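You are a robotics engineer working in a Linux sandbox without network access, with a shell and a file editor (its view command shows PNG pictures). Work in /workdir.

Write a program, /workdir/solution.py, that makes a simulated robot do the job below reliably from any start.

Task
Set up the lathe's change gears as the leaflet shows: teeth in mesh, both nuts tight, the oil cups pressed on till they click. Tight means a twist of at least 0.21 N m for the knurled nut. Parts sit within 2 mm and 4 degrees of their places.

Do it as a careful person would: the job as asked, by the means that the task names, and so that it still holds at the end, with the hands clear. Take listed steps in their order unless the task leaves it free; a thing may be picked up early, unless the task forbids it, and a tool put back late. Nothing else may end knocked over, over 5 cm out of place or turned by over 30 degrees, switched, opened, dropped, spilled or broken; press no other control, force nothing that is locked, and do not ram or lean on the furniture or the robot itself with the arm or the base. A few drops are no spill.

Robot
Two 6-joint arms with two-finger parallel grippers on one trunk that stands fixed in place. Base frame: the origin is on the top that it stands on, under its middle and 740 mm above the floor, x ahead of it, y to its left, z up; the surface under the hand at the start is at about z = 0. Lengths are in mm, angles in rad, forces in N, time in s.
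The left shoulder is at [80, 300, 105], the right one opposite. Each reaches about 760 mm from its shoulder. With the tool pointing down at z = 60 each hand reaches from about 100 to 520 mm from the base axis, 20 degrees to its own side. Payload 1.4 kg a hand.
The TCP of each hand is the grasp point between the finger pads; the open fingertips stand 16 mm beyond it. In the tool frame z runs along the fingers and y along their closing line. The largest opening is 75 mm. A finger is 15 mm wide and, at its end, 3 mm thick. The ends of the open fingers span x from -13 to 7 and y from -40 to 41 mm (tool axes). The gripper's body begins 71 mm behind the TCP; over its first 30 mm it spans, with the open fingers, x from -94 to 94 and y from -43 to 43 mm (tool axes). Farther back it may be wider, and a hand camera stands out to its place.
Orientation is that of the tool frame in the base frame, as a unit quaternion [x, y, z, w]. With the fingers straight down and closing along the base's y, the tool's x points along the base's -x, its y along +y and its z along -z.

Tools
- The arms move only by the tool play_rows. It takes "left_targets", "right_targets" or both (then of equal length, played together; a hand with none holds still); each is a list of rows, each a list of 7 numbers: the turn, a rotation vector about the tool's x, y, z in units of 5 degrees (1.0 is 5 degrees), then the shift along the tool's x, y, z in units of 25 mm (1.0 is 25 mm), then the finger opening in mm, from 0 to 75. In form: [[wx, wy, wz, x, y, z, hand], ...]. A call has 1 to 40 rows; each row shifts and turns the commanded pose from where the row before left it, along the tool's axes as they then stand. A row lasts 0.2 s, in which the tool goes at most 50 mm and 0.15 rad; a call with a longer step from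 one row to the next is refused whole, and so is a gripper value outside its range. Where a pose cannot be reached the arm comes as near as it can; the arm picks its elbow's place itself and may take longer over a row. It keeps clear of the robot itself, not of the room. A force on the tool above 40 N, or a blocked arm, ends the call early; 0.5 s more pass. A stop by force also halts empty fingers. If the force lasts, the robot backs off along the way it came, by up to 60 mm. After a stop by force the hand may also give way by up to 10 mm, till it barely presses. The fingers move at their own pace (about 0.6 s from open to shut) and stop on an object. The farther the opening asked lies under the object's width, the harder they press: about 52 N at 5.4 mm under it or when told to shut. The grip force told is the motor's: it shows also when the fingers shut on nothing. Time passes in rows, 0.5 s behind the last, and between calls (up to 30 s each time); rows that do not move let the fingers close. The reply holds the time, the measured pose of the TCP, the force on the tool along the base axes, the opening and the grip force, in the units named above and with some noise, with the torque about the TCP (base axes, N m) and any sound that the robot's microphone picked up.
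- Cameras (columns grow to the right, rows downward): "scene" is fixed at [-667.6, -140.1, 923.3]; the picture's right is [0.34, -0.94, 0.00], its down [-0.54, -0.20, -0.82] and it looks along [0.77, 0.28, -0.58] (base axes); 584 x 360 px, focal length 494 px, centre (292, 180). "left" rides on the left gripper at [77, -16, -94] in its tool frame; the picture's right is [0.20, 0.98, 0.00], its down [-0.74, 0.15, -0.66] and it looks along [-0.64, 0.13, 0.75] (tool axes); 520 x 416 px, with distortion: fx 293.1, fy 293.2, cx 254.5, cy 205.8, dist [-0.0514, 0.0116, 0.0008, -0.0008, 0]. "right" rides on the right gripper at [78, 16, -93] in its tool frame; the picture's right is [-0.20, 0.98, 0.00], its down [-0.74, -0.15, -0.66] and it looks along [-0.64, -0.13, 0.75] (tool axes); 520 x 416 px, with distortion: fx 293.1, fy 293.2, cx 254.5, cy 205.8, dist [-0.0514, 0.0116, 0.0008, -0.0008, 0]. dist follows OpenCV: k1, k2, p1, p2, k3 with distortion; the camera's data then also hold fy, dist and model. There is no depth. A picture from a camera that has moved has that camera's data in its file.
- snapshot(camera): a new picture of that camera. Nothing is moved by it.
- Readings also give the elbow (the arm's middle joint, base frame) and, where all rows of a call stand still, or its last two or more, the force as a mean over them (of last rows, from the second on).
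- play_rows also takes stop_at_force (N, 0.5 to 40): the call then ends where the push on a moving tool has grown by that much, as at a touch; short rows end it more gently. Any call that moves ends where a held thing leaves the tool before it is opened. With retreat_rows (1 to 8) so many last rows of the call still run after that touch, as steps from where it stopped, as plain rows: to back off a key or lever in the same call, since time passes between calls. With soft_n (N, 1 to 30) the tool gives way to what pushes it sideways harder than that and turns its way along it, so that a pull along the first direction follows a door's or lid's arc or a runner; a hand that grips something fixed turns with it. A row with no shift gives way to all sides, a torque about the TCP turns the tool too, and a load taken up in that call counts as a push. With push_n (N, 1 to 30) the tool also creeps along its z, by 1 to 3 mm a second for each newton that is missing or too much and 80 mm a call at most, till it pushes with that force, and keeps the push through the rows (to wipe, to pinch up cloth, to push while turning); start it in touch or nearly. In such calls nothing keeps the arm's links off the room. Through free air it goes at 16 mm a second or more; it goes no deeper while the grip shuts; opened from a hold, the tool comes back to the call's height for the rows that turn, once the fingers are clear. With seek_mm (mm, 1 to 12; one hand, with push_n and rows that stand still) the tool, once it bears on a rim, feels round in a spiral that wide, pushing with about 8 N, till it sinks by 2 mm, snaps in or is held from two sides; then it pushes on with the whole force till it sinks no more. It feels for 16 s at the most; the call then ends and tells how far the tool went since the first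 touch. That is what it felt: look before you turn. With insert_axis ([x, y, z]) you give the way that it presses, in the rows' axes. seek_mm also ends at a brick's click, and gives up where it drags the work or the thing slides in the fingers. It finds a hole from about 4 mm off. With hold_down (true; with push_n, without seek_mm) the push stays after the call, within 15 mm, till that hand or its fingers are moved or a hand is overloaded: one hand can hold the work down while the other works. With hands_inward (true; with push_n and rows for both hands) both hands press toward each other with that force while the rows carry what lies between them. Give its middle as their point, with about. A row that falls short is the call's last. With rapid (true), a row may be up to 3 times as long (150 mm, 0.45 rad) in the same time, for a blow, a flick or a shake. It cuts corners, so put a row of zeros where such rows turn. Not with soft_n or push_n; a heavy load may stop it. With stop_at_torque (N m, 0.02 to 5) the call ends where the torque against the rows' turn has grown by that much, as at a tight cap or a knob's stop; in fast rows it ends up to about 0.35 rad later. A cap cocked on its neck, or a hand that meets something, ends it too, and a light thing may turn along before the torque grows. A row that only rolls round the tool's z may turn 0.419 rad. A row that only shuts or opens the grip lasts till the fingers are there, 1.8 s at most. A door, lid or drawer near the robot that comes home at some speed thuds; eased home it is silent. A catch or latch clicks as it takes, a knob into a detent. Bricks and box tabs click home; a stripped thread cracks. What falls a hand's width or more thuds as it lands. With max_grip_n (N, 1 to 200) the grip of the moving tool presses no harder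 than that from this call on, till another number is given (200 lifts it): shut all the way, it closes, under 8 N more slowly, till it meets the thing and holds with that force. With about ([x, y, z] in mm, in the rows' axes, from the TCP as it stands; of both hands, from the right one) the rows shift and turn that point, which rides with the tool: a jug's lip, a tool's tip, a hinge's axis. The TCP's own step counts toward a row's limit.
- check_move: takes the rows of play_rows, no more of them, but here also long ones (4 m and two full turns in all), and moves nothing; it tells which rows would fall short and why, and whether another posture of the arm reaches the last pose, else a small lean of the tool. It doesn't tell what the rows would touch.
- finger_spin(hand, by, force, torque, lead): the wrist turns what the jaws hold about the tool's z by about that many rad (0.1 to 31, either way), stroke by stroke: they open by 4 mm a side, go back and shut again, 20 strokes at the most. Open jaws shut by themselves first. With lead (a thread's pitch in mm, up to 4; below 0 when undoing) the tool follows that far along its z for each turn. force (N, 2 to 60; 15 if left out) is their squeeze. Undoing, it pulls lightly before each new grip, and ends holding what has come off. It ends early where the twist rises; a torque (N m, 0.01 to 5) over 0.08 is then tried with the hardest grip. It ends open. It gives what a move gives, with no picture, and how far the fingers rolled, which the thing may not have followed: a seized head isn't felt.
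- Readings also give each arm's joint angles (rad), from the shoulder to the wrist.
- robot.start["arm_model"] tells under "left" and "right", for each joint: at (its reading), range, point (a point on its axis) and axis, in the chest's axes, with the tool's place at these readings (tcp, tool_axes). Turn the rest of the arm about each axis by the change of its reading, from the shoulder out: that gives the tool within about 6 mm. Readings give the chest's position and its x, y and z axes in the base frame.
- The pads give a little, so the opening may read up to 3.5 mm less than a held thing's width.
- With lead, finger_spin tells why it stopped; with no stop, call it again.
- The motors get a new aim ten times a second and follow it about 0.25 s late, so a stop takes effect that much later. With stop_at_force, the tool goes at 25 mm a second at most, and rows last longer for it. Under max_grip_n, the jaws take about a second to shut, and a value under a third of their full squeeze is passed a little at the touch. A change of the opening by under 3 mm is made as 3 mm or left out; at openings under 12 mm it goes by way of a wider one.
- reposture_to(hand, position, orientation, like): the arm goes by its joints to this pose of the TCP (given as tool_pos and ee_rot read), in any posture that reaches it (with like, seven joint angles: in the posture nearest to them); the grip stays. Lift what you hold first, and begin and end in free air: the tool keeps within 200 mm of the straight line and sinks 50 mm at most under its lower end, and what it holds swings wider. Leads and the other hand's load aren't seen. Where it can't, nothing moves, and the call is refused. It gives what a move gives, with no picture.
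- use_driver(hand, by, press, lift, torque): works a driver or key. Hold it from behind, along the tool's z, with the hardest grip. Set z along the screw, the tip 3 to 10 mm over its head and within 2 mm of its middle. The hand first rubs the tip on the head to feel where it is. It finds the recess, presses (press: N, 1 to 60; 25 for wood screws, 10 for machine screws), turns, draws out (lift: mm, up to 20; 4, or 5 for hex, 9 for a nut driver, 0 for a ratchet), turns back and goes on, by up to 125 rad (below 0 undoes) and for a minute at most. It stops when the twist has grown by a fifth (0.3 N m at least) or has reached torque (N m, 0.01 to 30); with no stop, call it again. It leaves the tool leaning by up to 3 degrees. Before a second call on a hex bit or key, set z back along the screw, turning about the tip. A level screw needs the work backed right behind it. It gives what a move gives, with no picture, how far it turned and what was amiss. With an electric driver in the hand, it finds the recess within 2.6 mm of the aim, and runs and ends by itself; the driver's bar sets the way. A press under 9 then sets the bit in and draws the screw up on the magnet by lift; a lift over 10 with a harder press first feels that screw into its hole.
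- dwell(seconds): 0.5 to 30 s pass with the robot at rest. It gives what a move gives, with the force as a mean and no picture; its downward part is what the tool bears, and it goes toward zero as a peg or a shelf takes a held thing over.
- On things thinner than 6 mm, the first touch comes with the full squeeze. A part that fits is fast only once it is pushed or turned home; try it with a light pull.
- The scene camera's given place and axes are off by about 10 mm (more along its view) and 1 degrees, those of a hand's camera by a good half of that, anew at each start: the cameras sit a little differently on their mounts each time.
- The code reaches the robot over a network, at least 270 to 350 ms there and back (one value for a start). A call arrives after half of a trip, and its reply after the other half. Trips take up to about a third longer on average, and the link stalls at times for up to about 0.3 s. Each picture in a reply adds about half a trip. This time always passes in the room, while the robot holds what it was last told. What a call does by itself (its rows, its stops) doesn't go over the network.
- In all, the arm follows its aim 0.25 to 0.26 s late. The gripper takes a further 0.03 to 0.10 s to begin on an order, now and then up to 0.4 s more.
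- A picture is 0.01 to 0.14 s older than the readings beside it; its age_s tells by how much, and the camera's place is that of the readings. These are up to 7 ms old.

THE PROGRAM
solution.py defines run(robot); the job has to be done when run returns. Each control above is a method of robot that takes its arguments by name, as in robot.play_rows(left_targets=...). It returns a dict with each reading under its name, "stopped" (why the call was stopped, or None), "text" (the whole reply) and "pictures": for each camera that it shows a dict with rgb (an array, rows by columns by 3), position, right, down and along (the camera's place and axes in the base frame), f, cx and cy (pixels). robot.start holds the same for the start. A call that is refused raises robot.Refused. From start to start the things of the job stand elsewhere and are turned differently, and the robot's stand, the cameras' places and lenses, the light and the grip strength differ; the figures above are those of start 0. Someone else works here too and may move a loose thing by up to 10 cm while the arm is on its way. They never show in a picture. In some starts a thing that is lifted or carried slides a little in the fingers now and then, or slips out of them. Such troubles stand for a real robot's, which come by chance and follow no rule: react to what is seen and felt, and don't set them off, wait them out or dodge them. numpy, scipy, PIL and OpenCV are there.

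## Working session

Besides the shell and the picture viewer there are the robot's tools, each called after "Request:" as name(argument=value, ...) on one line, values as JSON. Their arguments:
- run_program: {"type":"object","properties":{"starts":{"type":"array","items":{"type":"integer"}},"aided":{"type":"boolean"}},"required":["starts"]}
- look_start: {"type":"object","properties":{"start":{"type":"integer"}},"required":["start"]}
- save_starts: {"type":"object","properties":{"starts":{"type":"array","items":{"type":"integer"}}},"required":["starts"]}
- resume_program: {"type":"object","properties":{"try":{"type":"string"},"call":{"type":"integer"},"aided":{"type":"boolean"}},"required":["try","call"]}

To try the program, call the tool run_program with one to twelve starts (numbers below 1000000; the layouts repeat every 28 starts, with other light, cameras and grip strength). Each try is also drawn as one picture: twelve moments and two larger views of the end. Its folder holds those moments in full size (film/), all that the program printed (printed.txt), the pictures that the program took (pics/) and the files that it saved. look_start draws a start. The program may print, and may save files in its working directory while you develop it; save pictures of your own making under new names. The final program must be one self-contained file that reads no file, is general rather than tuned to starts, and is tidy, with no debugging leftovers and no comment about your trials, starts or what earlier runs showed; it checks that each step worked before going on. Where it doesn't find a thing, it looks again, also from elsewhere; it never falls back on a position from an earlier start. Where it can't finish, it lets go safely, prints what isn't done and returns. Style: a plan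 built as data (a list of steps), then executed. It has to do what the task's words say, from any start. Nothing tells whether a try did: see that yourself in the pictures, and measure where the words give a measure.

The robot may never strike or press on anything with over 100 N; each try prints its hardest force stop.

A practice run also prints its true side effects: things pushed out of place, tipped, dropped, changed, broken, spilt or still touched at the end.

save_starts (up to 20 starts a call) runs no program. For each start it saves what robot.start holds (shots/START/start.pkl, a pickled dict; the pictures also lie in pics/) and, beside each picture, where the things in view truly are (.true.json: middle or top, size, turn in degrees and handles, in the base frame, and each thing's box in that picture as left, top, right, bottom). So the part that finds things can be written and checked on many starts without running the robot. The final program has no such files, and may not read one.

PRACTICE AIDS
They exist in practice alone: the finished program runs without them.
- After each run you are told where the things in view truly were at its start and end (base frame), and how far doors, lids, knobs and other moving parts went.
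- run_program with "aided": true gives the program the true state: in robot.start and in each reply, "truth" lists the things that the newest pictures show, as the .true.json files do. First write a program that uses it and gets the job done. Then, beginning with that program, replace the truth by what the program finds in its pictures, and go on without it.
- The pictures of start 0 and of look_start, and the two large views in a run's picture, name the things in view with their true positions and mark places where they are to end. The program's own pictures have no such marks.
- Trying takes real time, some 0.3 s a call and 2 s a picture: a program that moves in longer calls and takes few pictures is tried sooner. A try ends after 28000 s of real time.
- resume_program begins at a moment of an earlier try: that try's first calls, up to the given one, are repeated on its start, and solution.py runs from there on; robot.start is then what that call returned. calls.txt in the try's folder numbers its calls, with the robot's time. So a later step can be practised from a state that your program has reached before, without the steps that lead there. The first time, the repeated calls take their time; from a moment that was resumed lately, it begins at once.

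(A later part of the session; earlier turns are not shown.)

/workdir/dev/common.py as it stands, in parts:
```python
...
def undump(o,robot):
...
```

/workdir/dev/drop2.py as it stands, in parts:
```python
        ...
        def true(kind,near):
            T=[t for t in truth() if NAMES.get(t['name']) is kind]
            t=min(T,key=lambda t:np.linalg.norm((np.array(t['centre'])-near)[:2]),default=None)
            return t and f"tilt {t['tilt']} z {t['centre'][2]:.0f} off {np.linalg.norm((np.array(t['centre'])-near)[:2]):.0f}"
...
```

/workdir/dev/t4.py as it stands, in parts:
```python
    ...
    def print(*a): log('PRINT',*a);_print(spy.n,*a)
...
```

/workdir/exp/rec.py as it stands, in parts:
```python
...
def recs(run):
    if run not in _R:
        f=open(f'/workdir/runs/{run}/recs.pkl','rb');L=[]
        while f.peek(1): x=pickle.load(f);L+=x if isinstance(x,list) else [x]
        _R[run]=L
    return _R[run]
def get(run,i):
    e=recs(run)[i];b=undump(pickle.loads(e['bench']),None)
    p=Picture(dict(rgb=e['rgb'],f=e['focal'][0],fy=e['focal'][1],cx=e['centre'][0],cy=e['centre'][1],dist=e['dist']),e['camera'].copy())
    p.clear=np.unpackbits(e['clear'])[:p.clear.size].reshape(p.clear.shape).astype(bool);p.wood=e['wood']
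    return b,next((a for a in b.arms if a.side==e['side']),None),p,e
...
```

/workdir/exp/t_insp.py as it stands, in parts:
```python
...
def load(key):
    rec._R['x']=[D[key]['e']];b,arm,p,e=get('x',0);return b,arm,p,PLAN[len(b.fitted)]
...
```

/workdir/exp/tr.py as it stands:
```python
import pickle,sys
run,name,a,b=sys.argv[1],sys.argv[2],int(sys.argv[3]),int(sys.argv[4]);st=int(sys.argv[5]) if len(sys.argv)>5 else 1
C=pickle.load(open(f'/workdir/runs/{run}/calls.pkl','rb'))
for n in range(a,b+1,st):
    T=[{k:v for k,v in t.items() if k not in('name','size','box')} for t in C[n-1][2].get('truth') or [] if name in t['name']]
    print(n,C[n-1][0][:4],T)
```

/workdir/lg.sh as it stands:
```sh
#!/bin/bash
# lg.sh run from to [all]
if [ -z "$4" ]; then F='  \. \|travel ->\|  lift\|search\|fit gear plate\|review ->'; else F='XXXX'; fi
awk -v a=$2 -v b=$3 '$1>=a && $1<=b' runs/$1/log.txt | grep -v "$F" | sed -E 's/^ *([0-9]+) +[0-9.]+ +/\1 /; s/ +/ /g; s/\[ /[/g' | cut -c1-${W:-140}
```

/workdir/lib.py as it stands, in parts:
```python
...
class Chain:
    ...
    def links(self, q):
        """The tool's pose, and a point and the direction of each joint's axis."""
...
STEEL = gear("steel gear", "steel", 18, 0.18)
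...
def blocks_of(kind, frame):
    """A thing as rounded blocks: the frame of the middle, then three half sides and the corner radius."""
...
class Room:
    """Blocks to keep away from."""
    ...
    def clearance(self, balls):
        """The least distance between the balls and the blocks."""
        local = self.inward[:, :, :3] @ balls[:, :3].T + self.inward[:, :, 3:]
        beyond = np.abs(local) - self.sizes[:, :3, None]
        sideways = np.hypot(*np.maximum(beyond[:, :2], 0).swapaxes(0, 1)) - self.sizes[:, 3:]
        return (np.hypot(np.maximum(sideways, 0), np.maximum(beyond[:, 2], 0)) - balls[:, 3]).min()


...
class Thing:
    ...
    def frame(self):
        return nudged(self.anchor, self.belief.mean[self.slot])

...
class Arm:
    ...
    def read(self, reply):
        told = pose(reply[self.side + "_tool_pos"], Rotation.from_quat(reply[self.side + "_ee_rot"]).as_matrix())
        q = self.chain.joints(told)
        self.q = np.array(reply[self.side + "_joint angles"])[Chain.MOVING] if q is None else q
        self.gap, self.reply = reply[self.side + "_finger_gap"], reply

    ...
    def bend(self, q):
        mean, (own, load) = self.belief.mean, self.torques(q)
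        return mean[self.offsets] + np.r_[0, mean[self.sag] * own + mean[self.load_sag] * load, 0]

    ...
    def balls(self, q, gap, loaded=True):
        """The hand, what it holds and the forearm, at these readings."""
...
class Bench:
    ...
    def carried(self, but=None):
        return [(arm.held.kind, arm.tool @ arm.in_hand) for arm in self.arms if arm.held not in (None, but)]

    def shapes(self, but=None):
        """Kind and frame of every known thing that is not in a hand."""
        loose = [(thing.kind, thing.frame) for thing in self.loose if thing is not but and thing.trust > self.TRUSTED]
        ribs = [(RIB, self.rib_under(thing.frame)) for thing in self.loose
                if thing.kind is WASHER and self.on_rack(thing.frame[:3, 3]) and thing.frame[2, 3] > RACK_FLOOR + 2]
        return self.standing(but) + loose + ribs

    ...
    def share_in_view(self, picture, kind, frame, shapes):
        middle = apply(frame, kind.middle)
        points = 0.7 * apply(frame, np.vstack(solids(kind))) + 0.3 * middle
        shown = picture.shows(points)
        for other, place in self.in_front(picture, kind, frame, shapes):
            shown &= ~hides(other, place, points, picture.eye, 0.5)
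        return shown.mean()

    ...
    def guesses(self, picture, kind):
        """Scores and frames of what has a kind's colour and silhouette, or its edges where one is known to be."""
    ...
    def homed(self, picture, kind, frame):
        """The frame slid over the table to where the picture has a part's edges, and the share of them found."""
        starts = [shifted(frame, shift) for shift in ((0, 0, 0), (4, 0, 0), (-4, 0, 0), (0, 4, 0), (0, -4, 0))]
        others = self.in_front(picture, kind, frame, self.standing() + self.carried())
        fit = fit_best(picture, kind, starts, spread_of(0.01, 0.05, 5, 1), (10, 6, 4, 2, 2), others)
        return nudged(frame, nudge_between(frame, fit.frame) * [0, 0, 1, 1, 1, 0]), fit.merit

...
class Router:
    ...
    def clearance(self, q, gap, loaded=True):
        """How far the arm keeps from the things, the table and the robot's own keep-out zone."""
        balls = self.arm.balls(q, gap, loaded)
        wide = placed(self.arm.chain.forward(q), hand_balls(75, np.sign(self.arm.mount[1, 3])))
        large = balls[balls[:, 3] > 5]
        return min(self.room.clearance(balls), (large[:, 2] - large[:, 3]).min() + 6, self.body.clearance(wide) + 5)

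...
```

Request:
run_program(starts=[0,9,2,3,4,5], aided=true)

```text
start 0: the program ran to its end; ended at 109 s after 47 calls; force stops 0; side effects: cg brass is still touched; picture: runs/055_start0/film.png
truly, at the start (base frame, mm): gear plate middle [372.0, 169.0, 53.0], turned -139.0 degrees; flanged bushing middle [396.0, 496.0, 26.0], turned 142.0 degrees; flanged bushing middle [504.0, 295.0, 26.0], turned -13.0 degrees; small steel gear middle [564.0, 524.0, 12.0], turned 2.0 degrees; large iron gear middle [183.0, 79.0, 14.0], turned -131.0 degrees; small brass gear middle [540.0, 370.0, 12.0], turned -89.0 degrees; large fiber gear middle [603.0, 272.0, 12.0], turned 40.0 degrees; spacer middle [267.0, 21.0, 12.0], turned -115.0 degrees; spacer middle [371.0, -162.0, 12.0], turned -135.0 degrees; tie bar middle [479.0, 115.0, 19.0], turned -135.0 degrees; thick washer middle [386.0, 35.0, 17.0], turned -138.0 degrees; thick washer middle [344.0, -11.0, 17.0], turned -146.0 degrees; knurled nut middle [252.0, 247.0, 7.0], turned 160.0 degrees; knurled nut middle [352.0, -98.0, 7.0], turned -96.0 degrees; oil cup middle [124.0, 187.0, 9.0], turned 123.0 degrees; oil cup middle [339.0, 336.0, 9.0], turned -6.0 degrees
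truly, at the end (base frame, mm): gear plate middle [372.0, 169.0, 53.0], turned -139.0 degrees; flanged bushing middle [504.0, 295.0, 26.0], turned -13.0 degrees; flanged bushing middle [290.0, 361.0, 26.0], turned -36.0 degrees; small steel gear middle [564.0, 524.0, 12.0], turned 2.0 degrees; large iron gear middle [183.0, 79.0, 14.0], turned -131.0 degrees; small brass gear middle [401.0, 385.0, 108.0], turned 43.0 degrees; large fiber gear middle [603.0, 272.0, 12.0], turned 40.0 degrees; spacer middle [267.0, 21.0, 12.0], turned -115.0 degrees; spacer middle [371.0, -162.0, 12.0], turned -135.0 degrees; tie bar middle [479.0, 115.0, 19.0], turned -135.0 degrees; thick washer middle [386.0, 35.0, 17.0], turned -138.0 degrees; thick washer middle [344.0, -11.0, 17.0], turned -146.0 degrees; knurled nut middle [252.0, 247.0, 7.0], turned 160.0 degrees; knurled nut middle [352.0, -98.0, 7.0], turned -96.0 degrees; oil cup middle [124.0, 187.0, 9.0], turned 123.0 degrees; oil cup middle [587.0, 444.0, 9.0], turned -89.0 degrees
46 fail before brass gear Stopped('stopped in row 2 (left hand): the arm was blocked (
47 fail before brass gear Stopped('stopped in row 2 (left hand): the arm was blocked; 
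47 fail before brass gear AssertionError()
47 fail before steel gear Failure('there is no place to set the brass gear down')
47 fail before steel gear Failure('there is no place to set the brass gear down')
47 fail before steel gear Failure('there is no place to set the brass gear down')
47 fail before knurled nut Failure('there is no place to set the brass gear down')
47 fail before knurled nut Failure('there is no place to set the brass gear down')
47 fail before knurled nut Failure('there is no place to set the brass gear down')

start 9: the program ran to its end; ended at 1097 s after 528 calls; force stops 0; side effects: cg nut0 is still touched; picture: runs/055_start9/film.png
truly, at the start (base frame, mm): gear plate middle [402.0, -187.0, 53.0], turned -44.0 degrees; flanged bushing middle [165.0, -75.0, 26.0], turned -136.0 degrees; flanged bushing middle [168.0, 2.0, 26.0], turned 84.0 degrees; flanged bushing middle [88.0, 38.0, 26.0], turned -131.0 degrees; small steel gear middle [362.0, -333.0, 12.0], turned -122.0 degrees; large iron gear middle [558.0, -309.0, 14.0], turned -42.0 degrees; small brass gear middle [236.0, -31.0, 12.0], turned 17.0 degrees; large fiber gear middle [323.0, 59.0, 12.0], turned -51.0 degrees; spacer middle [588.0, -403.0, 12.0], turned 130.0 degrees; spacer middle [441.0, -406.0, 12.0], turned -107.0 degrees; tie bar middle [451.0, -97.0, 19.0], turned -43.0 degrees; thick washer middle [541.0, -175.0, 17.0], turned -45.0 degrees; thick washer middle [580.0, -215.0, 17.0], turned -45.0 degrees; knurled nut middle [522.0, -424.0, 7.0], turned 151.0 degrees; knurled nut middle [600.0, -548.0, 7.0], turned 58.0 degrees; oil cup middle [320.0, -396.0, 9.0], turned -37.0 degrees
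truly, at the end (base frame, mm): gear plate middle [402.0, -187.0, 53.0], turned -44.0 degrees; flanged bushing middle [165.0, -75.0, 26.0], turned -136.0 degrees; flanged bushing middle [168.0, 2.0, 26.0], turned 84.0 degrees; flanged bushing middle [88.0, 38.0, 26.0], turned -131.0 degrees; small steel gear middle [382.0, -344.0, 12.0], turned 119.0 degrees; large iron gear middle [558.0, -309.0, 14.0], turned -42.0 degrees; small brass gear middle [283.0, -60.0, 12.0], turned 140.0 degrees; large fiber gear middle [323.0, 59.0, 12.0], turned -51.0 degrees; spacer middle [588.0, -403.0, 12.0], turned 130.0 degrees; spacer middle [445.0, -396.0, 12.0], turned -110.0 degrees; tie bar middle [451.0, -97.0, 19.0], turned -43.0 degrees; thick washer middle [541.0, -175.0, 17.0], turned -45.0 degrees; thick washer middle [580.0, -215.0, 17.0], turned -45.0 degrees; knurled nut middle [325.0, -221.0, 33.0], turned 16.0 degrees; knurled nut middle [373.0, -316.0, 14.0], turned 66.0 degrees; oil cup middle [320.0, -396.0, 9.0], turned -37.0 degrees
57 DROP steel gear over tilt 180 z 12 off 21
96 DROP steel gear over tilt 0 z 12 off 93
130 DROP brass gear over tilt 0 z 12 off 74
156 DROP brass gear over tilt 0 z 12 off 92
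270 fail before knurled nut Failure('the knurled nut could not be taken in a suitable gr
366 fail before knurled nut Failure('the knurled nut could not be taken in a suitable gr
380 DROP knurled nut 118 tilt 180 z 7 off 18
395 DROP knurled nut 58 tilt 180 z 7 off 45
408 DROP knurled nut 118 tilt 180 z 125 off 41
423 DROP knurled nut 58 tilt 180 z 7 off 41
439 DROP knurled nut 118 tilt 180 z 7 off 47
454 DROP knurled nut 58 tilt 179 z 67 off 49
469 DROP knurled nut 118 tilt 179 z 124 off 43
485 DROP knurled nut 58 tilt 180 z 7 off 43
500 DROP knurled nut 118 tilt 180 z 7 off 47
519 DROP knurled nut 58 tilt 180 z 64 off 47

start 2: the program ran to its end; ended at 862 s after 460 calls; force stops 0; side effects: cg pinion is still touched; cg brass was dropped, not set down; cg pinion was dropped, not set down; picture: runs/055_start2/film.png
truly, at the start (base frame, mm): gear plate middle [367.0, 154.0, 53.0], turned -134.0 degrees; flanged bushing middle [471.0, 516.0, 26.0], turned -13.0 degrees; flanged bushing middle [480.0, 260.0, 26.0], turned 147.0 degrees; flanged bushing middle [569.0, 478.0, 26.0], turned 61.0 degrees; small steel gear middle [296.0, 256.0, 12.0], turned 48.0 degrees; large iron gear middle [240.0, -159.0, 14.0], turned -139.0 degrees; small brass gear middle [615.0, 286.0, 12.0], turned -64.0 degrees; large fiber gear middle [321.0, 390.0, 12.0], turned 47.0 degrees; spacer middle [107.0, -43.0, 12.0], turned -177.0 degrees; spacer middle [363.0, -128.0, 12.0], turned 144.0 degrees; tie bar middle [479.0, 115.0, 19.0], turned -135.0 degrees; thick washer middle [391.0, 26.0, 17.0], turned -135.0 degrees; thick washer middle [351.0, -14.0, 17.0], turned -138.0 degrees; knurled nut middle [180.0, 155.0, 7.0], turned 137.0 degrees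; knurled nut middle [264.0, 34.0, 7.0], turned -81.0 degrees; oil cup middle [369.0, 562.0, 9.0], turned -34.0 degrees
truly, at the end (base frame, mm): gear plate middle [367.0, 154.0, 53.0], turned -134.0 degrees; flanged bushing middle [471.0, 516.0, 26.0], turned -13.0 degrees; small steel gear middle [86.0, 53.0, 40.0], turned -137.0 degrees; large iron gear middle [240.0, -159.0, 14.0], turned -139.0 degrees; small brass gear middle [180.0, 0.0, 12.0], turned -144.0 degrees; large fiber gear middle [320.0, 391.0, 12.0], turned 45.0 degrees; spacer middle [107.0, -43.0, 12.0], turned -177.0 degrees; spacer middle [363.0, -128.0, 12.0], turned 144.0 degrees; tie bar middle [479.0, 115.0, 19.0], turned -135.0 degrees; thick washer middle [391.0, 26.0, 17.0], turned -135.0 degrees; thick washer middle [351.0, -14.0, 17.0], turned -138.0 degrees; knurled nut middle [180.0, 155.0, 7.0], turned 137.0 degrees; knurled nut middle [264.0, 34.0, 7.0], turned -81.0 degrees; oil cup middle [369.0, 562.0, 9.0], turned -34.0 degrees; oil cup middle [279.0, -17.0, 9.0], turned 54.0 degrees; oil cup middle [172.0, 244.0, 9.0], turned -149.0 degrees
49 DROP brass gear 170 tilt 0 z 12 off 50
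62 DROP brass gear 118 tilt 0 z 12 off 45
78 DROP brass gear 58 tilt 0 z 12 off 56
90 DROP brass gear 170 tilt 0 z 12 off 42
100 fail before brass gear Failure('the left hand cannot reach [475. 393. 146.]')
105 DROP brass gear 58 tilt 0 z 12 off 47
117 DROP brass gear 170 tilt 0 z 12 off 26
130 DROP brass gear 118 tilt 0 z 12 off 50
147 DROP brass gear 58 tilt 0 z 12 off 49
158 DROP brass gear 170 tilt 0 z 12 off 50
173 DROP brass gear 118 tilt 0 z 12 off 49
186 DROP brass gear 58 tilt 0 z 12 off 46
198 DROP brass gear 170 tilt 0 z 12 off 44
213 DROP brass gear 118 tilt 0 z 12 off 45
225 DROP brass gear 58 tilt 0 z 12 off 45
250 DROP steel gear 170 tilt 0 z 12 off 70
262 DROP steel gear 118 tilt 0 z 12 off 47
276 DROP steel gear 58 tilt 0 z 12 off 42
290 DROP steel gear 170 tilt 0 z 12 off 47
305 DROP steel gear 118 tilt 0 z 12 off 43
318 DROP steel gear 58 tilt 0 z 12 off 43
331 DROP steel gear 170 tilt 0 z 12 off 47
339 fail steel gear stopped in row 3 (left hand): the held thing left 
354 DROP steel gear 118 tilt 0 z 12 off 43
368 DROP steel gear 58 tilt 0 z 12 off 54
381 DROP steel gear 170 tilt 0 z 12 off 47
394 DROP steel gear 118 tilt 0 z 12 off 45
408 DROP steel gear 58 tilt 0 z 12 off 44
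423 DROP steel gear 170 tilt 0 z 12 off 47
438 DROP steel gear 118 tilt 0 z 12 off 45
450 DROP steel gear 58 tilt 0 z 12 off 49

start 3: the program ran to its end; ended at 1280 s after 573 calls; force stops 0; side effects: cg bush0 is still touched; picture: runs/055_start3/film.png
truly, at the start (base frame, mm): gear plate middle [380.0, 175.0, 53.0], turned -135.0 degrees; flanged bushing middle [378.0, 408.0, 26.0], turned 42.0 degrees; flanged bushing middle [526.0, 417.0, 26.0], turned -130.0 degrees; flanged bushing middle [298.0, 230.0, 26.0], turned 29.0 degrees; small steel gear middle [624.0, 449.0, 12.0], turned -45.0 degrees; large iron gear middle [182.0, 25.0, 14.0], turned -112.0 degrees; small brass gear middle [517.0, 257.0, 12.0], turned -55.0 degrees; large fiber gear middle [665.0, 320.0, 12.0], turned 64.0 degrees; spacer middle [262.0, -33.0, 12.0], turned 14.0 degrees; spacer middle [226.0, -189.0, 12.0], turned 4.0 degrees; tie bar middle [475.0, 115.0, 19.0], turned -137.0 degrees; thick washer middle [391.0, 26.0, 17.0], turned -135.0 degrees; thick washer middle [351.0, -14.0, 17.0], turned -135.0 degrees; knurled nut middle [222.0, 281.0, 7.0], turned 67.0 degrees; knurled nut middle [231.0, -83.0, 7.0], turned 156.0 degrees; oil cup middle [490.0, 538.0, 9.0], turned 161.0 degrees
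truly, at the end (base frame, mm): gear plate middle [380.0, 175.0, 53.0], turned -135.0 degrees; flanged bushing middle [382.0, 340.0, 50.0], turned 125.0 degrees; flanged bushing middle [526.0, 417.0, 26.0], turned -130.0 degrees; flanged bushing middle [312.0, 269.0, 12.0], turned -32.0 degrees; small steel gear middle [624.0, 449.0, 12.0], turned -45.0 degrees; large iron gear middle [182.0, 25.0, 14.0], turned -112.0 degrees; small brass gear middle [517.0, 257.0, 12.0], turned -55.0 degrees; large fiber gear middle [665.0, 320.0, 12.0], turned 64.0 degrees; spacer middle [262.0, -33.0, 12.0], turned 14.0 degrees; spacer middle [226.0, -189.0, 12.0], turned 4.0 degrees; tie bar middle [475.0, 115.0, 19.0], turned -137.0 degrees; thick washer middle [391.0, 26.0, 17.0], turned -135.0 degrees; thick washer middle [351.0, -14.0, 17.0], turned -135.0 degrees; knurled nut middle [222.0, 281.0, 7.0], turned 67.0 degrees; knurled nut middle [231.0, -83.0, 7.0], turned 156.0 degrees; oil cup middle [490.0, 538.0, 9.0], turned 161.0 degrees
48 DROP bushing 118 tilt 96 z 12 off 73
91 DROP bushing 58 tilt 96 z 12 off 86
143 DROP bushing 118 tilt 96 z 12 off 80
188 DROP bushing 58 tilt 96 z 11 off 90
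232 DROP bushing 118 tilt 96 z 12 off 58
274 DROP bushing 58 tilt 0 z 26 off 46
286 DROP bushing 118 tilt 96 z 12 off 89
341 DROP bushing 58 tilt 0 z 26 off 44
354 DROP bushing 118 tilt 96 z 12 off 4
384 DROP bushing 58 tilt 96 z 12 off 79
424 DROP bushing 118 tilt 96 z 12 off 85
463 DROP bushing 58 tilt 96 z 12 off 79
493 DROP bushing 118 tilt 96 z 12 off 97
537 DROP bushing 58 tilt 96 z 12 off 79

start 4: the program ran to its end; ended at 608 s after 316 calls; force stops 0; side effects: cg bar is still touched; picture: runs/055_start4/film.png
truly, at the start (base frame, mm): gear plate middle [299.0, 173.0, 53.0], turned -137.0 degrees; flanged bushing middle [150.0, 190.0, 26.0], turned 26.0 degrees; flanged bushing middle [460.0, 477.0, 26.0], turned 80.0 degrees; flanged bushing middle [333.0, 372.0, 26.0], turned -146.0 degrees; small steel gear middle [400.0, 314.0, 12.0], turned -114.0 degrees; large iron gear middle [188.0, 22.0, 14.0], turned -137.0 degrees; small brass gear middle [539.0, 509.0, 12.0], turned 122.0 degrees; large fiber gear middle [535.0, 211.0, 12.0], turned 141.0 degrees; spacer middle [183.0, -115.0, 12.0], turned -103.0 degrees; spacer middle [-6.0, -105.0, 12.0], turned -102.0 degrees; tie bar middle [409.0, 115.0, 19.0], turned -135.0 degrees; thick washer middle [320.0, 26.0, 17.0], turned -135.0 degrees; thick washer middle [270.0, -8.0, 17.0], turned -134.0 degrees; knurled nut middle [188.0, 235.0, 7.0], turned 15.0 degrees; knurled nut middle [77.0, 140.0, 7.0], turned -38.0 degrees; oil cup middle [310.0, 323.0, 9.0], turned -109.0 degrees
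truly, at the end (base frame, mm): gear plate middle [299.0, 173.0, 53.0], turned -137.0 degrees; flanged bushing middle [150.0, 190.0, 26.0], turned 26.0 degrees; flanged bushing middle [333.0, 372.0, 26.0], turned -146.0 degrees; small steel gear middle [400.0, 314.0, 12.0], turned -114.0 degrees; large iron gear middle [159.0, 0.0, 14.0], turned -177.0 degrees; large fiber gear middle [280.0, 519.0, 12.0], turned 171.0 degrees; spacer middle [183.0, -115.0, 12.0], turned -103.0 degrees; spacer middle [-6.0, -105.0, 12.0], turned -102.0 degrees; tie bar middle [408.0, 115.0, 45.0], turned -135.0 degrees; thick washer middle [344.0, 439.0, 2.0], turned -39.0 degrees; thick washer middle [270.0, -8.0, 17.0], turned -134.0 degrees; knurled nut middle [188.0, 235.0, 7.0], turned 15.0 degrees; knurled nut middle [77.0, 140.0, 7.0], turned -38.0 degrees; oil cup middle [310.0, 323.0, 9.0], turned -109.0 degrees; oil cup middle [258.0, 319.0, 9.0], turned 66.0 degrees; oil cup middle [112.0, -100.0, 9.0], turned -140.0 degrees
52 DROP washer 118 tilt 0 z 2 off 44
65 DROP washer 58 tilt 0 z 2 off 49
79 DROP washer 118 tilt 0 z 2 off 52
94 DROP washer 58 tilt 0 z 2 off 49
107 DROP washer 118 tilt 0 z 2 off 43
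121 DROP washer 58 tilt 0 z 2 off 48
148 DROP fiber gear 118 tilt 0 z 12 off 49
165 DROP fiber gear 58 tilt 0 z 12 off 45
177 DROP fiber gear 118 tilt 0 z 12 off 46
190 DROP fiber gear 58 tilt 0 z 12 off 45
204 DROP fiber gear 118 tilt 0 z 12 off 41
217 DROP fiber gear 58 tilt 0 z 12 off 51
238 fail before iron gear Stopped('stopped in row 5 (left hand): the held thing left t
254 DROP iron gear 58 tilt 0 z 14 off 51
266 DROP iron gear 118 tilt 0 z 14 off 33
278 DROP iron gear 58 tilt 0 z 14 off 40
291 DROP iron gear 118 tilt 0 z 14 off 37
302 fail before iron gear Failure('the left hand cannot reach [512. 363.  90.]')
316 fail before tie bar AssertionError()
316 fail before tie bar AssertionError()
316 fail before tie bar AssertionError()
316 fail before tie bar AssertionError()
316 fail before tie bar AssertionError()
316 fail before tie bar AssertionError()

start 5: the program ran to its end; ended at 1403 s after 620 calls; force stops 1, the hardest at 40 N; side effects: none; picture: runs/055_start5/film.png
truly, at the start (base frame, mm): gear plate middle [386.0, 190.0, 53.0], turned -135.0 degrees; flanged bushing middle [206.0, 315.0, 26.0], turned 100.0 degrees; flanged bushing middle [588.0, 424.0, 26.0], turned -87.0 degrees; flanged bushing middle [595.0, 560.0, 26.0], turned -12.0 degrees; small steel gear middle [431.0, 474.0, 12.0], turned -123.0 degrees; large iron gear middle [246.0, 59.0, 14.0], turned -136.0 degrees; small brass gear middle [493.0, 316.0, 12.0], turned 63.0 degrees; large fiber gear middle [692.0, 304.0, 12.0], turned -5.0 degrees; spacer middle [213.0, 136.0, 12.0], turned -109.0 degrees; spacer middle [159.0, -86.0, 12.0], turned 164.0 degrees; tie bar middle [479.0, 115.0, 19.0], turned -135.0 degrees; thick washer middle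 [394.0, 22.0, 17.0], turned -137.0 degrees; thick washer middle [349.0, -13.0, 17.0], turned -131.0 degrees; knurled nut middle [291.0, -67.0, 7.0], turned -144.0 degrees; knurled nut middle [184.0, 1.0, 7.0], turned 84.0 degrees; oil cup middle [313.0, 334.0, 9.0], turned 16.0 degrees
truly, at the end (base frame, mm): gear plate middle [386.0, 190.0, 53.0], turned -135.0 degrees; flanged bushing middle [206.0, 315.0, 26.0], turned 100.0 degrees; flanged bushing middle [588.0, 424.0, 26.0], turned -87.0 degrees; flanged bushing middle [595.0, 560.0, 26.0], turned -12.0 degrees; small steel gear middle [431.0, 474.0, 12.0], turned -123.0 degrees; large iron gear middle [246.0, 59.0, 14.0], turned -136.0 degrees; small brass gear middle [493.0, 316.0, 12.0], turned 63.0 degrees; large fiber gear middle [692.0, 304.0, 12.0], turned -5.0 degrees; spacer middle [213.0, 136.0, 12.0], turned -109.0 degrees; spacer middle [476.0, 446.0, 12.0], turned 33.0 degrees; tie bar middle [479.0, 115.0, 19.0], turned -135.0 degrees; thick washer middle [394.0, 22.0, 17.0], turned -137.0 degrees; thick washer middle [349.0, -13.0, 17.0], turned -131.0 degrees; knurled nut middle [291.0, -67.0, 7.0], turned -144.0 degrees; knurled nut middle [184.0, 1.0, 7.0], turned 84.0 degrees; oil cup middle [313.0, 334.0, 9.0], turned 16.0 degrees
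47 DROP oil cup 118 tilt 88 z 7 off 97
75 DROP oil cup 58 tilt 88 z 7 off 54
102 fail oil cup stopped in row 1 (left hand): the force on the too
143 DROP oil cup 118 tilt 0 z 9 off 69
185 DROP oil cup 58 tilt 88 z 7 off 32
243 DROP oil cup 118 tilt 0 z 9 off 91
310 DROP oil cup 58 tilt 0 z 9 off 66
369 DROP oil cup 118 tilt 0 z 9 off 81
413 DROP oil cup 58 tilt 180 z 9 off 31
470 DROP spacer 118 tilt 90 z 14 off 27
499 DROP spacer 58 tilt 0 z 12 off 8
512 DROP spacer 118 tilt 0 z 129 off 47
526 DROP spacer 58 tilt 90 z 14 off 32
552 DROP spacer 118 tilt 90 z 14 off 58
577 DROP spacer 58 tilt 90 z 14 off 28
618 DROP spacer 118 tilt 0 z 12 off 140
620 exit call cap
```

```bash
cd /workdir; W=230 ./lg.sh 055_start0 43 47 a | grep "^[0-9]* \. " ; W=150 ./lg.sh 055_start9 56 84 a | grep -v "fit \|look\|lift\|travel\|search" | head -40; python - <<'EOF'
import pickle,json,glob
for n in (0,1,9,13):
    T=json.load(open(glob.glob(f'shots/{n}/pics/*scene*.true.json')[0])) if glob.glob(f'shots/{n}/pics/*scene*.true.json') else None
    T=T if isinstance(T,list) else T and (T.get('things') or list(T.values())[0])
    print(n,T and [(t['centre'],t.get('tilt')) for t in T if 'nut' in t['name']])
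C=pickle.load(open('runs/055_start9/calls.pkl','rb'));last=None
for i,c in enumerate(C[:382]):
    s=sorted(round(t['tilt']/20)*20 for t in c[2].get('truth') or [] if 'nut' in t['name'])
    if len(s)==2 and s!=last: print(i+1,s,end='; ');last=s
EOF
```

```text
43 . 0 {'then_open': 0, 'max_grip_n': 200} l [533.2 368.9 30.9] h0.00 t-0.87 gap 28.8 F[2.9 -0.8 -0.3] tz -0.03 
44 . 3 l [531.4 368. 56.8] h-0.00 t-0.86 gap 28.8 F[-1.2 -0.1 -4.5] tz 0.03 
46 . 41 {'then_open': None} l [390.6 393.3 103.6] h1.95 t1.43 gap 28.8 F[0.2 -0.3 -0.6] tz 0.07 stopped in row 2 (left hand): the arm was blocked (forearm on something outside); the commanded pose is now the measured one
47 . 2 {'then_open': None} l [389.6 398.6 102.3] h1.94 t1.43 gap 28.8 F[0.9 0.1 -0.6] tz 0.07 stopped in row 2 (left hand): the arm was blocked; the commanded pose is now the measured one
57 PRINT DROP steel gear over tilt 180 z 12 off 21
57 fetch 
57 approach 
58 . 31 {'then_open': 0} r [421.9 -472.1 146.8] h-0.01 t-0.22 gap 0.0 F[-5.7 1.7 -2.8] tz 0.00 
59 review -> spac(587,-403)1.5 stee[V](428,-503)0.6 knur(521,-424)1.0
60 . 4 {'then_open': None} r [413.2 -494.2 80.5] h-0.00 t-0.21 gap 72.0 F[-2. 2.1 0.2] tz -0.02 
61 review -> spac(439,-409)1.5 spac(586,-407)1.5 stee[V](427,-505)1.2 knur(523,-427)1.5 knur(602,-553)0.3
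61 measure_part -> True [427.4 -505. 23.7] err [-0.6 -4. -0.1] T180
62 . 14 {'then_open': None} r [403.7 -499. 55.8] h0.32 t-0.86 gap 72.0 F[0.5 -0.7 2.5] tz -0.06 
62 approach -> right tilt 0.87 spare 24 [V] 
62 take_hold 
63 . 6 r [419.8 -504.7 35.8] h0.31 t-0.86 gap 72.0 F[0. -0.7 3.3] tz 0.06 
64 . 2 r [421.1 -505. 34.1] h0.31 t-0.88 gap 72.0 F[-0.3 -0.4 2.2] tz 0.02 
65 . 2 r [420.7 -504.3 30.9] h0.31 t-0.87 gap 72.0 F[-3.2 2. 0.8] tz 0.03 
65 settle -> [-0.2 -0.7 -0.9]
66 . 0 {'then_open': 0, 'max_grip_n': 200} r [420.8 -503.3 31. ] h0.31 t-0.87 gap 48.8 F[-3.9 1.9 0.8] tz 0.07 
66 take_hold -> in_hand [1.1 0. 9.9] tilt -2.273 side -0.000
67 . 3 r [420. -503.4 58.1] h0.31 t-0.87 gap 48.8 F[-0.9 0.9 -5.2] tz 0.01 
67 tip_over 
68 . 37 {'then_open': None} r [334.4 -338.8 72.3] h-1.93 t1.24 gap 48.8 F[1.6 0.3 -0.2] tz -0.06 
68 let_go 
69 . 1 {'then_open': 62.8} r [334.9 -338.4 72.3] h-1.93 t1.24 gap 62.8 F[-1.1 2.2 -0.6] tz 0.01 
70 . 5 r [337.7 -340.4 107.6] h-1.92 t1.24 gap 62.8 F[-1.2 -0.1 -1.8] tz -0.03 
70 approach 
71 . 23 {'then_open': 0} r [302.1 -334. 146.9] h-0.00 t-0.22 gap 0.0 F[2.5 -0.7 1.6] tz -0.07 
72 review -> oil (318,-397)1.5 wash(579,-215)1.5 spac(439,-409)1.5 stee(330,-348)0.5 iron(554,-310)1.5 wash(542,-178)1.5 knur(602,-553)0.5
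73 . 8 {'then_open': None} r [309.7 -360.4 146.6] h0.98 t-0.22 gap 0.0 F[-3.6 1.5 -2.6] tz -0.05 
74 review -> spac(439,-409)1.5 fibe(320,59)1.5 spac(586,-407)1.5 oil (318,-397)1.5 tie (448,-95)1.5 stee(330,-347)1.1 knur(523,-427)1.5 iron(554,-311)
75 . 12 {'then_open': None} r [324.4 -346. 64.6] h0.00 t-0.22 gap 53.6 F[1. -1. 2.3] tz 0.09 
76 review -> spac(586,-407)1.5 oil (318,-397)1.5 stee(330,-347)1.5 spac(439,-409)1.5 wash(581,-213)1.5 wash(548,-436)0.6 knur(523,-427)1.5
76 measure_part -> True [330.2 -347.1 0. ] err [-0.8 -1.1 -0.1]
76 approach -> right tilt 0.22 spare 24 
76 take_hold 
77 . 6 r [329.4 -347.1 33.1] h0.00 t-0.22 gap 53.6 F[0.7 0.2 1. ] tz 0.02 
78 . 2 r [329.3 -346.8 32. ] h0.00 t-0.22 gap 53.6 F[-0.5 -0.1 2.5] tz 0.03 
78 settle -> [0.8 -0. 0.4]
79 . 0 {'then_open': 0, 'max_grip_n': 200} r [328.9 -346.7 31.3] h0.00 t-0.22 gap 29.2 F[-2.4 -0.7 3.4] tz 0.04 
79 take_hold -> in_hand [5.6 0. 30.8] tilt 0.222 side -0.000
80 . 3 r [328.9 -347. 59.1] h0.01 t-0.22 gap 29.2 F[0.1 -1.2 -4.2] tz 0.02 
80 RECOVERED steel gear tilt 0 z 39 off 2
0 [([252.0, 247.0, 7.0], 0), ([352.0, -98.0, 7.0], 0)]
1 [([268.0, 287.0, 7.0], 0), ([116.0, 201.0, 7.0], 0)]
9 [([522.0, -424.0, 7.0], 0), ([600.0, -548.0, 7.0], 0)]
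13 [([236.0, -299.0, 7.0], 0)]
1 [0, 0]; 220 [0, 60]; 377 [60, 180]; 
```

```bash
cd /workdir && W=150 ./lg.sh 055_start5 84 104 a | grep -v "fit \|look\|lift\|travel\|search" | head -40; python exp/tr.py 055_start5 cup 98 103 | cut -c1-330
```

```text
84 . 2 l [321.1 436.7 19.2] h-1.45 t-0.70 gap 38.0 F[1.7 2.6 1.3] tz 0.04 
84 settle -> [1.1 0.3 0.9]
85 . 3 l [320.9 437.7 17.9] h-1.46 t-0.70 gap 38.0 F[0.2 -0.3 6.5] tz -0.04 
86 . 0 {'then_open': 0, 'max_grip_n': 200} l [319.3 436.2 17.7] h-1.46 t-0.70 gap 12.5 F[-1.6 -1.6 6.1] tz 0.01 
86 take_hold -> in_hand [-7.4 0. 19.2] tilt -0.871 side -0.000
87 . 3 l [318.4 434.9 42.6] h-1.46 t-0.70 gap 12.5 F[0. -0.1 -2. ] tz -0.03 
87 set_down 
88 . 33 {'then_open': None} l [380.1 346.6 43.8] h1.78 t0.64 gap 12.5 F[-1.1 0.1 1. ] tz -0.01 
89 review -> oil (312,333)1.5 bras(491,316)1.5
89 measure_held -> 0.8 in_hand [-6.7 -0. 19.6] tilt -0.869 side -0.001 err [-2.6 -1. 0.9] T164
90 . 4 l [379.9 348.2 29.2] h1.77 t0.64 gap 12.5 F[0.5 -0.7 2. ] tz 0.08 
91 . 2 l [376.8 347.3 27.8] h1.78 t0.63 gap 12.5 F[1.6 2.2 -1.7] tz 0.01 
91 settle -> [-0.3 -0.4 -0.6]
92 . 5 l [376.8 348. 22.7] h1.78 t0.64 gap 12.5 F[0.3 0.4 6. ] tz -0.02 
92 let_go 
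93 . 1 {'then_open': 28} l [376.3 348. 23.3] h1.78 t0.64 gap 27.7 F[-2.1 -1.4 0. ] tz 0.01 
94 . 5 l [376.3 347.8 58.9] h1.78 t0.65 gap 27.7 F[-0.2 -0.1 -3.5] tz 0.02 
94 set_down -> [379.8 340.2 0. ] err [-1.2 2.2 -1.2] T164
94 approach 
95 . 28 {'then_open': None} l [373.5 338.5 58.4] h0.00 t-0.22 gap 37.6 F[0.4 0.6 2. ] tz 0.06 
96 review -> oil (381,342)1.5 bush(587,426)1.5 stee(430,476)1.5 oil [L-3.1](501,335)0.5 oil (712,466)0.6
96 wrong_way_round True
96 measure_part -> True [380.1 342. 17.7] err [-0.9 4. -1.2] T164
97 . 2 {'then_open': None} l [369.5 341.4 78.9] h-0.00 t-0.23 gap 37.6 F[-0.3 -0.5 -2.3] tz -0.04 
98 review -> oil [V](380,343)1.5 bush(590,430)1.5 stee(430,476)1.5 oil [L-3.1](500,337)0.8
98 wrong_way_round False
98 measure_part -> True [380.3 342.7 17.7] err [-0.7 4.7 -1.2] T164
99 . 7 {'then_open': None} l [361.4 335.1 52.1] h0.31 t-0.70 gap 37.6 F[4.1 1.2 0.5] tz -0.09 
99 approach -> left tilt 0.7 spare 24 [V] 
99 take_hold 
100 . 6 l [374.5 338.8 24.1] h0.30 t-0.70 gap 37.6 F[-1.5 -1.1 2.4] tz -0.01 
101 . 2 l [375. 340.4 22.4] h0.30 t-0.70 gap 37.6 F[-3.6 -1.4 -0.3] tz 0.03 
101 settle -> [-0.5 -0.1 -1.3]
102 . 0 {'then_open': 0, 'max_grip_n': 200} l [376.9 340.2 24.6] h0.30 t-0.70 gap 16.3 F[0.3 0.4 2.4] tz 0.01 stopped in row 1 (left hand): the force 
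102 take_hold FAILS stopped in row 1 (left hand): the force on the tool passed its limit at 40 N (the readings are from after the stop); the commanded
102 fetch FAILS stopped in row 1 (left hand): the force on the tool passed its limit at 40 N (the readings are from after the stop); the commanded pos
102 PRINT fail oil cup stopped in row 1 (left hand): the force on the too
102 let_go 
103 . 1 {'then_open': 30.3} l [376.8 339.8 24.7] h0.30 t-0.70 gap 30.0 F[0.2 -1.3 0.6] tz -0.02 
104 . 5 l [374. 339.6 56.2] h0.30 t-0.69 gap 30.0 F[0.2 1. -4. ] tz 0.01 
98 snap []
99 play []
100 play []
101 play []
102 play [{'centre': [313.0, 334.0, 9.0], 'yaw': 16.0, 'tilt': 0, 'foot_top_z': [0.0, 18.0]}, {'centre': [383.0, 340.0, 9.0], 'yaw': -102.0, 'tilt': 178, 'foot_top_z': [0.0, 19.0]}]
103 play [{'centre': [313.0, 334.0, 9.0], 'yaw': 16.0, 'tilt': 0, 'foot_top_z': [0.0, 18.0]}, {'centre': [383.0, 341.0, 9.0], 'yaw': -102.0, 'tilt': 180, 'foot_top_z': [0.0, 18.0]}]
```

```bash
cd /workdir && W=200 ./lg.sh 055_start9 156 222 a | grep "set_down ->\|approach ->\|review\|take_hold ->" | tail -12 | cut -c1-190; python exp/tr.py 055_start9 nut 217 221 | cut -c1-250; cat > exp/t_blk.py <<'EOF'
from rec import *
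C=pickle.load(open('/workdir/runs/055_start0/calls.pkl','rb'));R=recs('055_start0');b,arm,p,e=get('055_start0',len(R)-1)
arm=b.main;arm.read(C[45][2]);tool,points,axes=arm.chain.links(arm.q+arm.bend(arm.q));print(np.round(points),C[45][2]['left_elbow'])
for k,f in b.shapes():
    r=Room(blocks_of(k,f));B=arm.balls(arm.q,29);d=[r.clearance(x[None]) for x in B]
    if min(d)<40: print(k.name,f[:3,3],round(min(d)),B[np.argmin(d)])
print([(t['name'],t['centre']) for t in C[45][2]['truth'] or [] if t['centre'][1]>300])
EOF
cd exp; python t_blk.py
```

```text
190 review -> spac(589,-407)1.5 spac(446,-399)1.5 wash(578,-464)0.2
195 set_down -> [322.8 -258.5 0. ] err [4.8 -0.5 0. ]
197 review -> spac(445,-399)1.5 spac(589,-405)1.5 knur(338,-459)1.5 oil (318,-398)1.5
197 approach -> right tilt 0.22 spare 24 
199 take_hold -> in_hand [2.4 0. 20. ] tilt 0.219 side -0.001
202 review -> spac(447,-399)1.5 spac(592,-406)1.5
206 set_down -> [339. -460. 0.] err [-0. -2. 0.]
208 review -> spac(447,-399)1.5 wash(542,-178)1.5 knur(316,-259)1.5
208 approach -> right tilt 0.22 spare 24 
210 take_hold -> in_hand [3.8 0. 19.7] tilt 0.223 side -0.002
213 review -> oil (318,-396)1.5
221 set_down -> [373.9 -319.1 0. ] err [0.9 -3.1 -7. ] T53
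217 play [{'centre': [339.0, -458.0, 7.0], 'yaw': 138.0, 'tilt': 0, 'foot_top_z': [0.0, 14.0]}, {'centre': [375.0, -316.0, 29.0], 'yaw': 81.0, 'tilt': 1, 'foot_top_z': [22.0, 36.0]}]
218 play [{'centre': [339.0, -458.0, 7.0], 'yaw': 138.0, 'tilt': 0, 'foot_top_z': [0.0, 14.0]}, {'centre': [375.0, -316.0, 29.0], 'yaw': 81.0, 'tilt': 1, 'foot_top_z': [22.0, 36.0]}]
219 play [{'centre': [339.0, -458.0, 7.0], 'yaw': 138.0, 'tilt': 0, 'foot_top_z': [0.0, 14.0]}, {'centre': [375.0, -316.0, 29.0], 'yaw': 81.0, 'tilt': 1, 'foot_top_z': [22.0, 36.0]}]
220 play [{'centre': [339.0, -458.0, 7.0], 'yaw': 138.0, 'tilt': 0, 'foot_top_z': [0.0, 14.0]}, {'centre': [373.0, -316.0, 14.0], 'yaw': 66.0, 'tilt': 53, 'foot_top_z': [-7.0, 35.0]}]
221 play [{'centre': [339.0, -458.0, 7.0], 'yaw': 138.0, 'tilt': 0, 'foot_top_z': [0.0, 14.0]}, {'centre': [373.0, -316.0, 14.0], 'yaw': 66.0, 'tilt': 53, 'foot_top_z': [-7.0, 35.0]}]
[[ 60. 300.  64.]
 [ 74. 314. 105.]
 [193. 434. 308.]
 [322. 565. 136.]
 [307. 550.  55.]
 [307. 501.  77.]] [191.1, 432.8, 309.9]
bushing [393.8 493.6   0. ] 10 [346.8 486.4  44.3  28.3]
[('flanged bushing', [396.0, 496.0, 26.0]), ('flanged bushing', [290.0, 361.0, 26.0]), ('small steel gear', [564.0, 524.0, 12.0]), ('small brass gear', [402.0, 380.0, 109.0])]
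```

```bash
cd /workdir && awk '$1>=96 && $1<=222' runs/055_start9/log.txt | grep "look \|stee(\|stee\[\|set_down ->" | sed -E 's/^ *([0-9]+) +[0-9.]+ +/\1 /; s/ +/ /g' | sed -E 's/review -> .*(stee[^ ]*).*/\1/' | tr '\n' ';' | cut -c1-1500; cd exp; python - <<'EOF'
from rec import *
R=recs('055_start9')
for i,e in enumerate(R):
    if 105<e['n']<222:
        b=undump(pickle.loads(e['bench']),None);print(i,e['n'],[(np.round(t.frame[:2,3]).tolist(),round(t.trust,1)) for t in b.loose if t.kind is STEEL],end=' | ')
EOF
```

```text
96 look 31;98 look 32;98 stee(433,-452)0.6;100 look 33;100 stee(434,-450)1.2;102 look 34;102 stee(430,-451)1.5;110 look 35;114 set_down -> [ 379.4 -340.4 0. ] err [-0.6 -0.4 -0.2];116 look 36;118 look 37;120 look 38;130 look 39;132 look 40;134 look 41;141 look 42;145 set_down -> [278. -59.9 0. ] err [-2. -0.9 -0.2];147 look 43;156 look 44;158 look 45;160 look 46;166 look 47;171 set_down -> [280. -60.3 0. ] err [-3. -0.3 -0.2];173 look 48;178 look 49;182 set_down -> [ 337.6 -458.8 0. ] err [-1.4 -2.8 0. ];184 look 50;184 stee(819,-764)0.5;190 look 51;195 set_down -> [ 322.8 -258.5 0. ] err [ 4.8 -0.5 0. ];197 look 52;202 look 53;206 set_down -> [ 339. -460. 0.] err [-0. -2. 0.];208 look 54;213 look 55;221 set_down -> [ 373.9 -319.1 0. ] err [ 0.9 -3.1 -7. ] T53;
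35 110 [([799.0, -797.0], np.float64(0.4))] | 36 116 [([799.0, -797.0], np.float64(0.4)), ([379.0, -340.0], 1.5)] | 37 118 [([799.0, -797.0], np.float64(0.4)), ([379.0, -340.0], 1.5)] | 38 120 [([799.0, -797.0], np.float64(0.4)), ([379.0, -340.0], 1.5)] | 39 130 [([799.0, -797.0], np.float64(0.4)), ([379.0, -340.0], 1.5)] | 40 132 [([799.0, -797.0], np.float64(0.4)), ([379.0, -340.0], 1.5)] | 41 134 [([799.0, -797.0], np.float64(0.4)), ([379.0, -340.0], 1.5)] | 42 141 [([799.0, -797.0], np.float64(0.4)), ([379.0, -340.0], 1.5)] | 43 147 [([799.0, -797.0], np.float64(0.4)), ([379.0, -340.0], 1.5)] | 44 156 [([799.0, -797.0], np.float64(0.4)), ([379.0, -340.0], 1.5)] | 45 158 [([799.0, -797.0], np.float64(0.4)), ([379.0, -340.0], 1.5)] | 46 160 [([799.0, -797.0], np.float64(0.4)), ([379.0, -340.0], 1.5)] | 47 166 [([799.0, -797.0], np.float64(0.4)), ([379.0, -340.0], 1.5)] | 48 173 [([799.0, -797.0], np.float64(0.4)), ([379.0, -340.0], 1.5)] | 49 178 [([799.0, -797.0], np.float64(0.4)), ([379.0, -340.0], 1.5)] | 50 184 [([799.0, -797.0], np.float64(0.4)), ([379.0, -340.0], 1.5)] | 51 190 [([819.0, -764.0], np.float64(0.5)), ([379.0, -340.0], 1.5)] | 52 197 [([819.0, -764.0], np.float64(0.5)), ([379.0, -340.0], np.float64(0.5))] | 53 202 [([819.0, -764.0], np.float64(0.5)), ([379.0, -340.0], np.float64(0.5))] | 54 208 [([819.0, -764.0], np.float64(0.5)), ([379.0, -340.0], np.float64(0.5))] | 55 213 [([819.0, -764.0], np.float64(0.5))] | 
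```

```bash
cd /workdir && python exp/rec.py o 055_start9:51 055_start9:54 && cd exp && python - <<'EOF'
from rec import *
for i in (51,54):
    b,arm,p,e=get('055_start9',i)
    t=[t for t in b.loose if t.kind is STEEL and t.frame[0,3]<500][0]
    print(i,np.linalg.norm(t.frame[:3,3]-p.eye),b.share_in_view(p,STEEL,t.frame,b.shapes(t)+b.carried()),[(round(s,2),np.round(f[:3,3])) for s,f in b.guesses(p,STEEL)],b.homed(p,STEEL,t.frame)[1])
EOF
sed -n 1,24p ../src/03_picture.py
```

```text
51 201.17496184813027 1.0 [(0.36, array([ 392., -349.,    0.])), (0.31, array([ 391., -359.,   24.])), (0.46, array([ 621., -220.,   16.])), (0.27, array([ 442., -381.,    0.])), (0.19, array([414., -96.,  16.])), (0.17, array([ 388., -111.,   40.])), (0.14, array([557., -91.,  16.])), (0.22, array([544., -96.,  40.])), (0.31, array([ 429., -245.,    0.])), (0.33, array([ 370., -251.,   24.])), (0.33, array([ 380., -342.,   -0.])), (0.35, array([ 376., -341.,   24.])), (0.33, array([ 359., -250.,   16.])), (0.39, array([ 608., -213.,   40.])), (0.23, array([572.,  38.,   0.])), (0.29, array([634.,  38.,   0.])), (0.43, array([660., -47.,  16.])), (0.19, array([ 587., -114.,    0.]))] 0.6428571428571429
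54 212.08181708496582 1.0 [(0.37, array([540., -16.,  -0.])), (0.33, array([673., 112.,  -0.])), (0.37, array([526., -24.,   0.])), (0.31, array([664., 106.,   0.])), (0.19, array([ 451., -228.,   16.])), (0.19, array([ 435., -229.,   40.])), (0.54, array([ 390., -346.,   -0.])), (0.55, array([ 377., -338.,   24.])), (0.32, array([ 570., -298.,   -0.])), (0.31, array([ 555., -296.,   24.])), (0.26, array([ 323., -162.,   17.])), (0.22, array([ 336., -141.,   40.])), (0.39, array([ 713., -232.,   -0.])), (0.23, array([ 638., -197.,   -0.])), (0.28, array([ 591., -163.,   -0.])), (0.17, array([ 642., -157.,   -0.]))] 0.845360824742268


# ---------------------------------------------------------------- pictures

# Ranges of log(red / green), log(blue / green) and log brightness, each less that of the wooden top.
COLOURS = {
    "teal": ((-2, -0.27), (0.08, 0.4), (-1.6, 0.5)),
    "blue": ((-2, -0.19), (0.29, 2), (-2.2, 0.5)),
    "red": ((0.24, 3), (0.09, 0.6), (-2, 0.5)),
    "fiber": ((0.11, 0.42), (-0.2, 0.13), (-2.2, 0.3)),
    "bronze": ((0.13, 0.8), (-3, -0.25), (-2.2, 1)),
    "brass": ((-0.08, 0.26), (-3, -0.25), (-2, 1)),
    "gleam": ((-0.08, 0.8), (-3, -0.17), (0.0, 2)),
    "steel": ((-0.24, -0.04), (0.11, 0.38), (-0.95, 1.5)),
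    "black": ((-0.24, -0.02), (0.1, 0.44), (-4, -0.6)),
    "grey": ((-0.24, -0.02), (0.1, 0.44), (-4, -0.05)),
    "wood": ((-0.09, 0.1), (-0.16, 0.1), (-1.0, 0.5)),
    "white": ((-0.25, -0.04), (0.12, 0.5), (0.05, 2)),
}
WOOD = np.array([0.12, -0.25, 4.9])


def tints(rgb):
    logs = np.log(cv2.GaussianBlur(rgb.astype(np.float32), (0, 0), 1.0) + 6)
```

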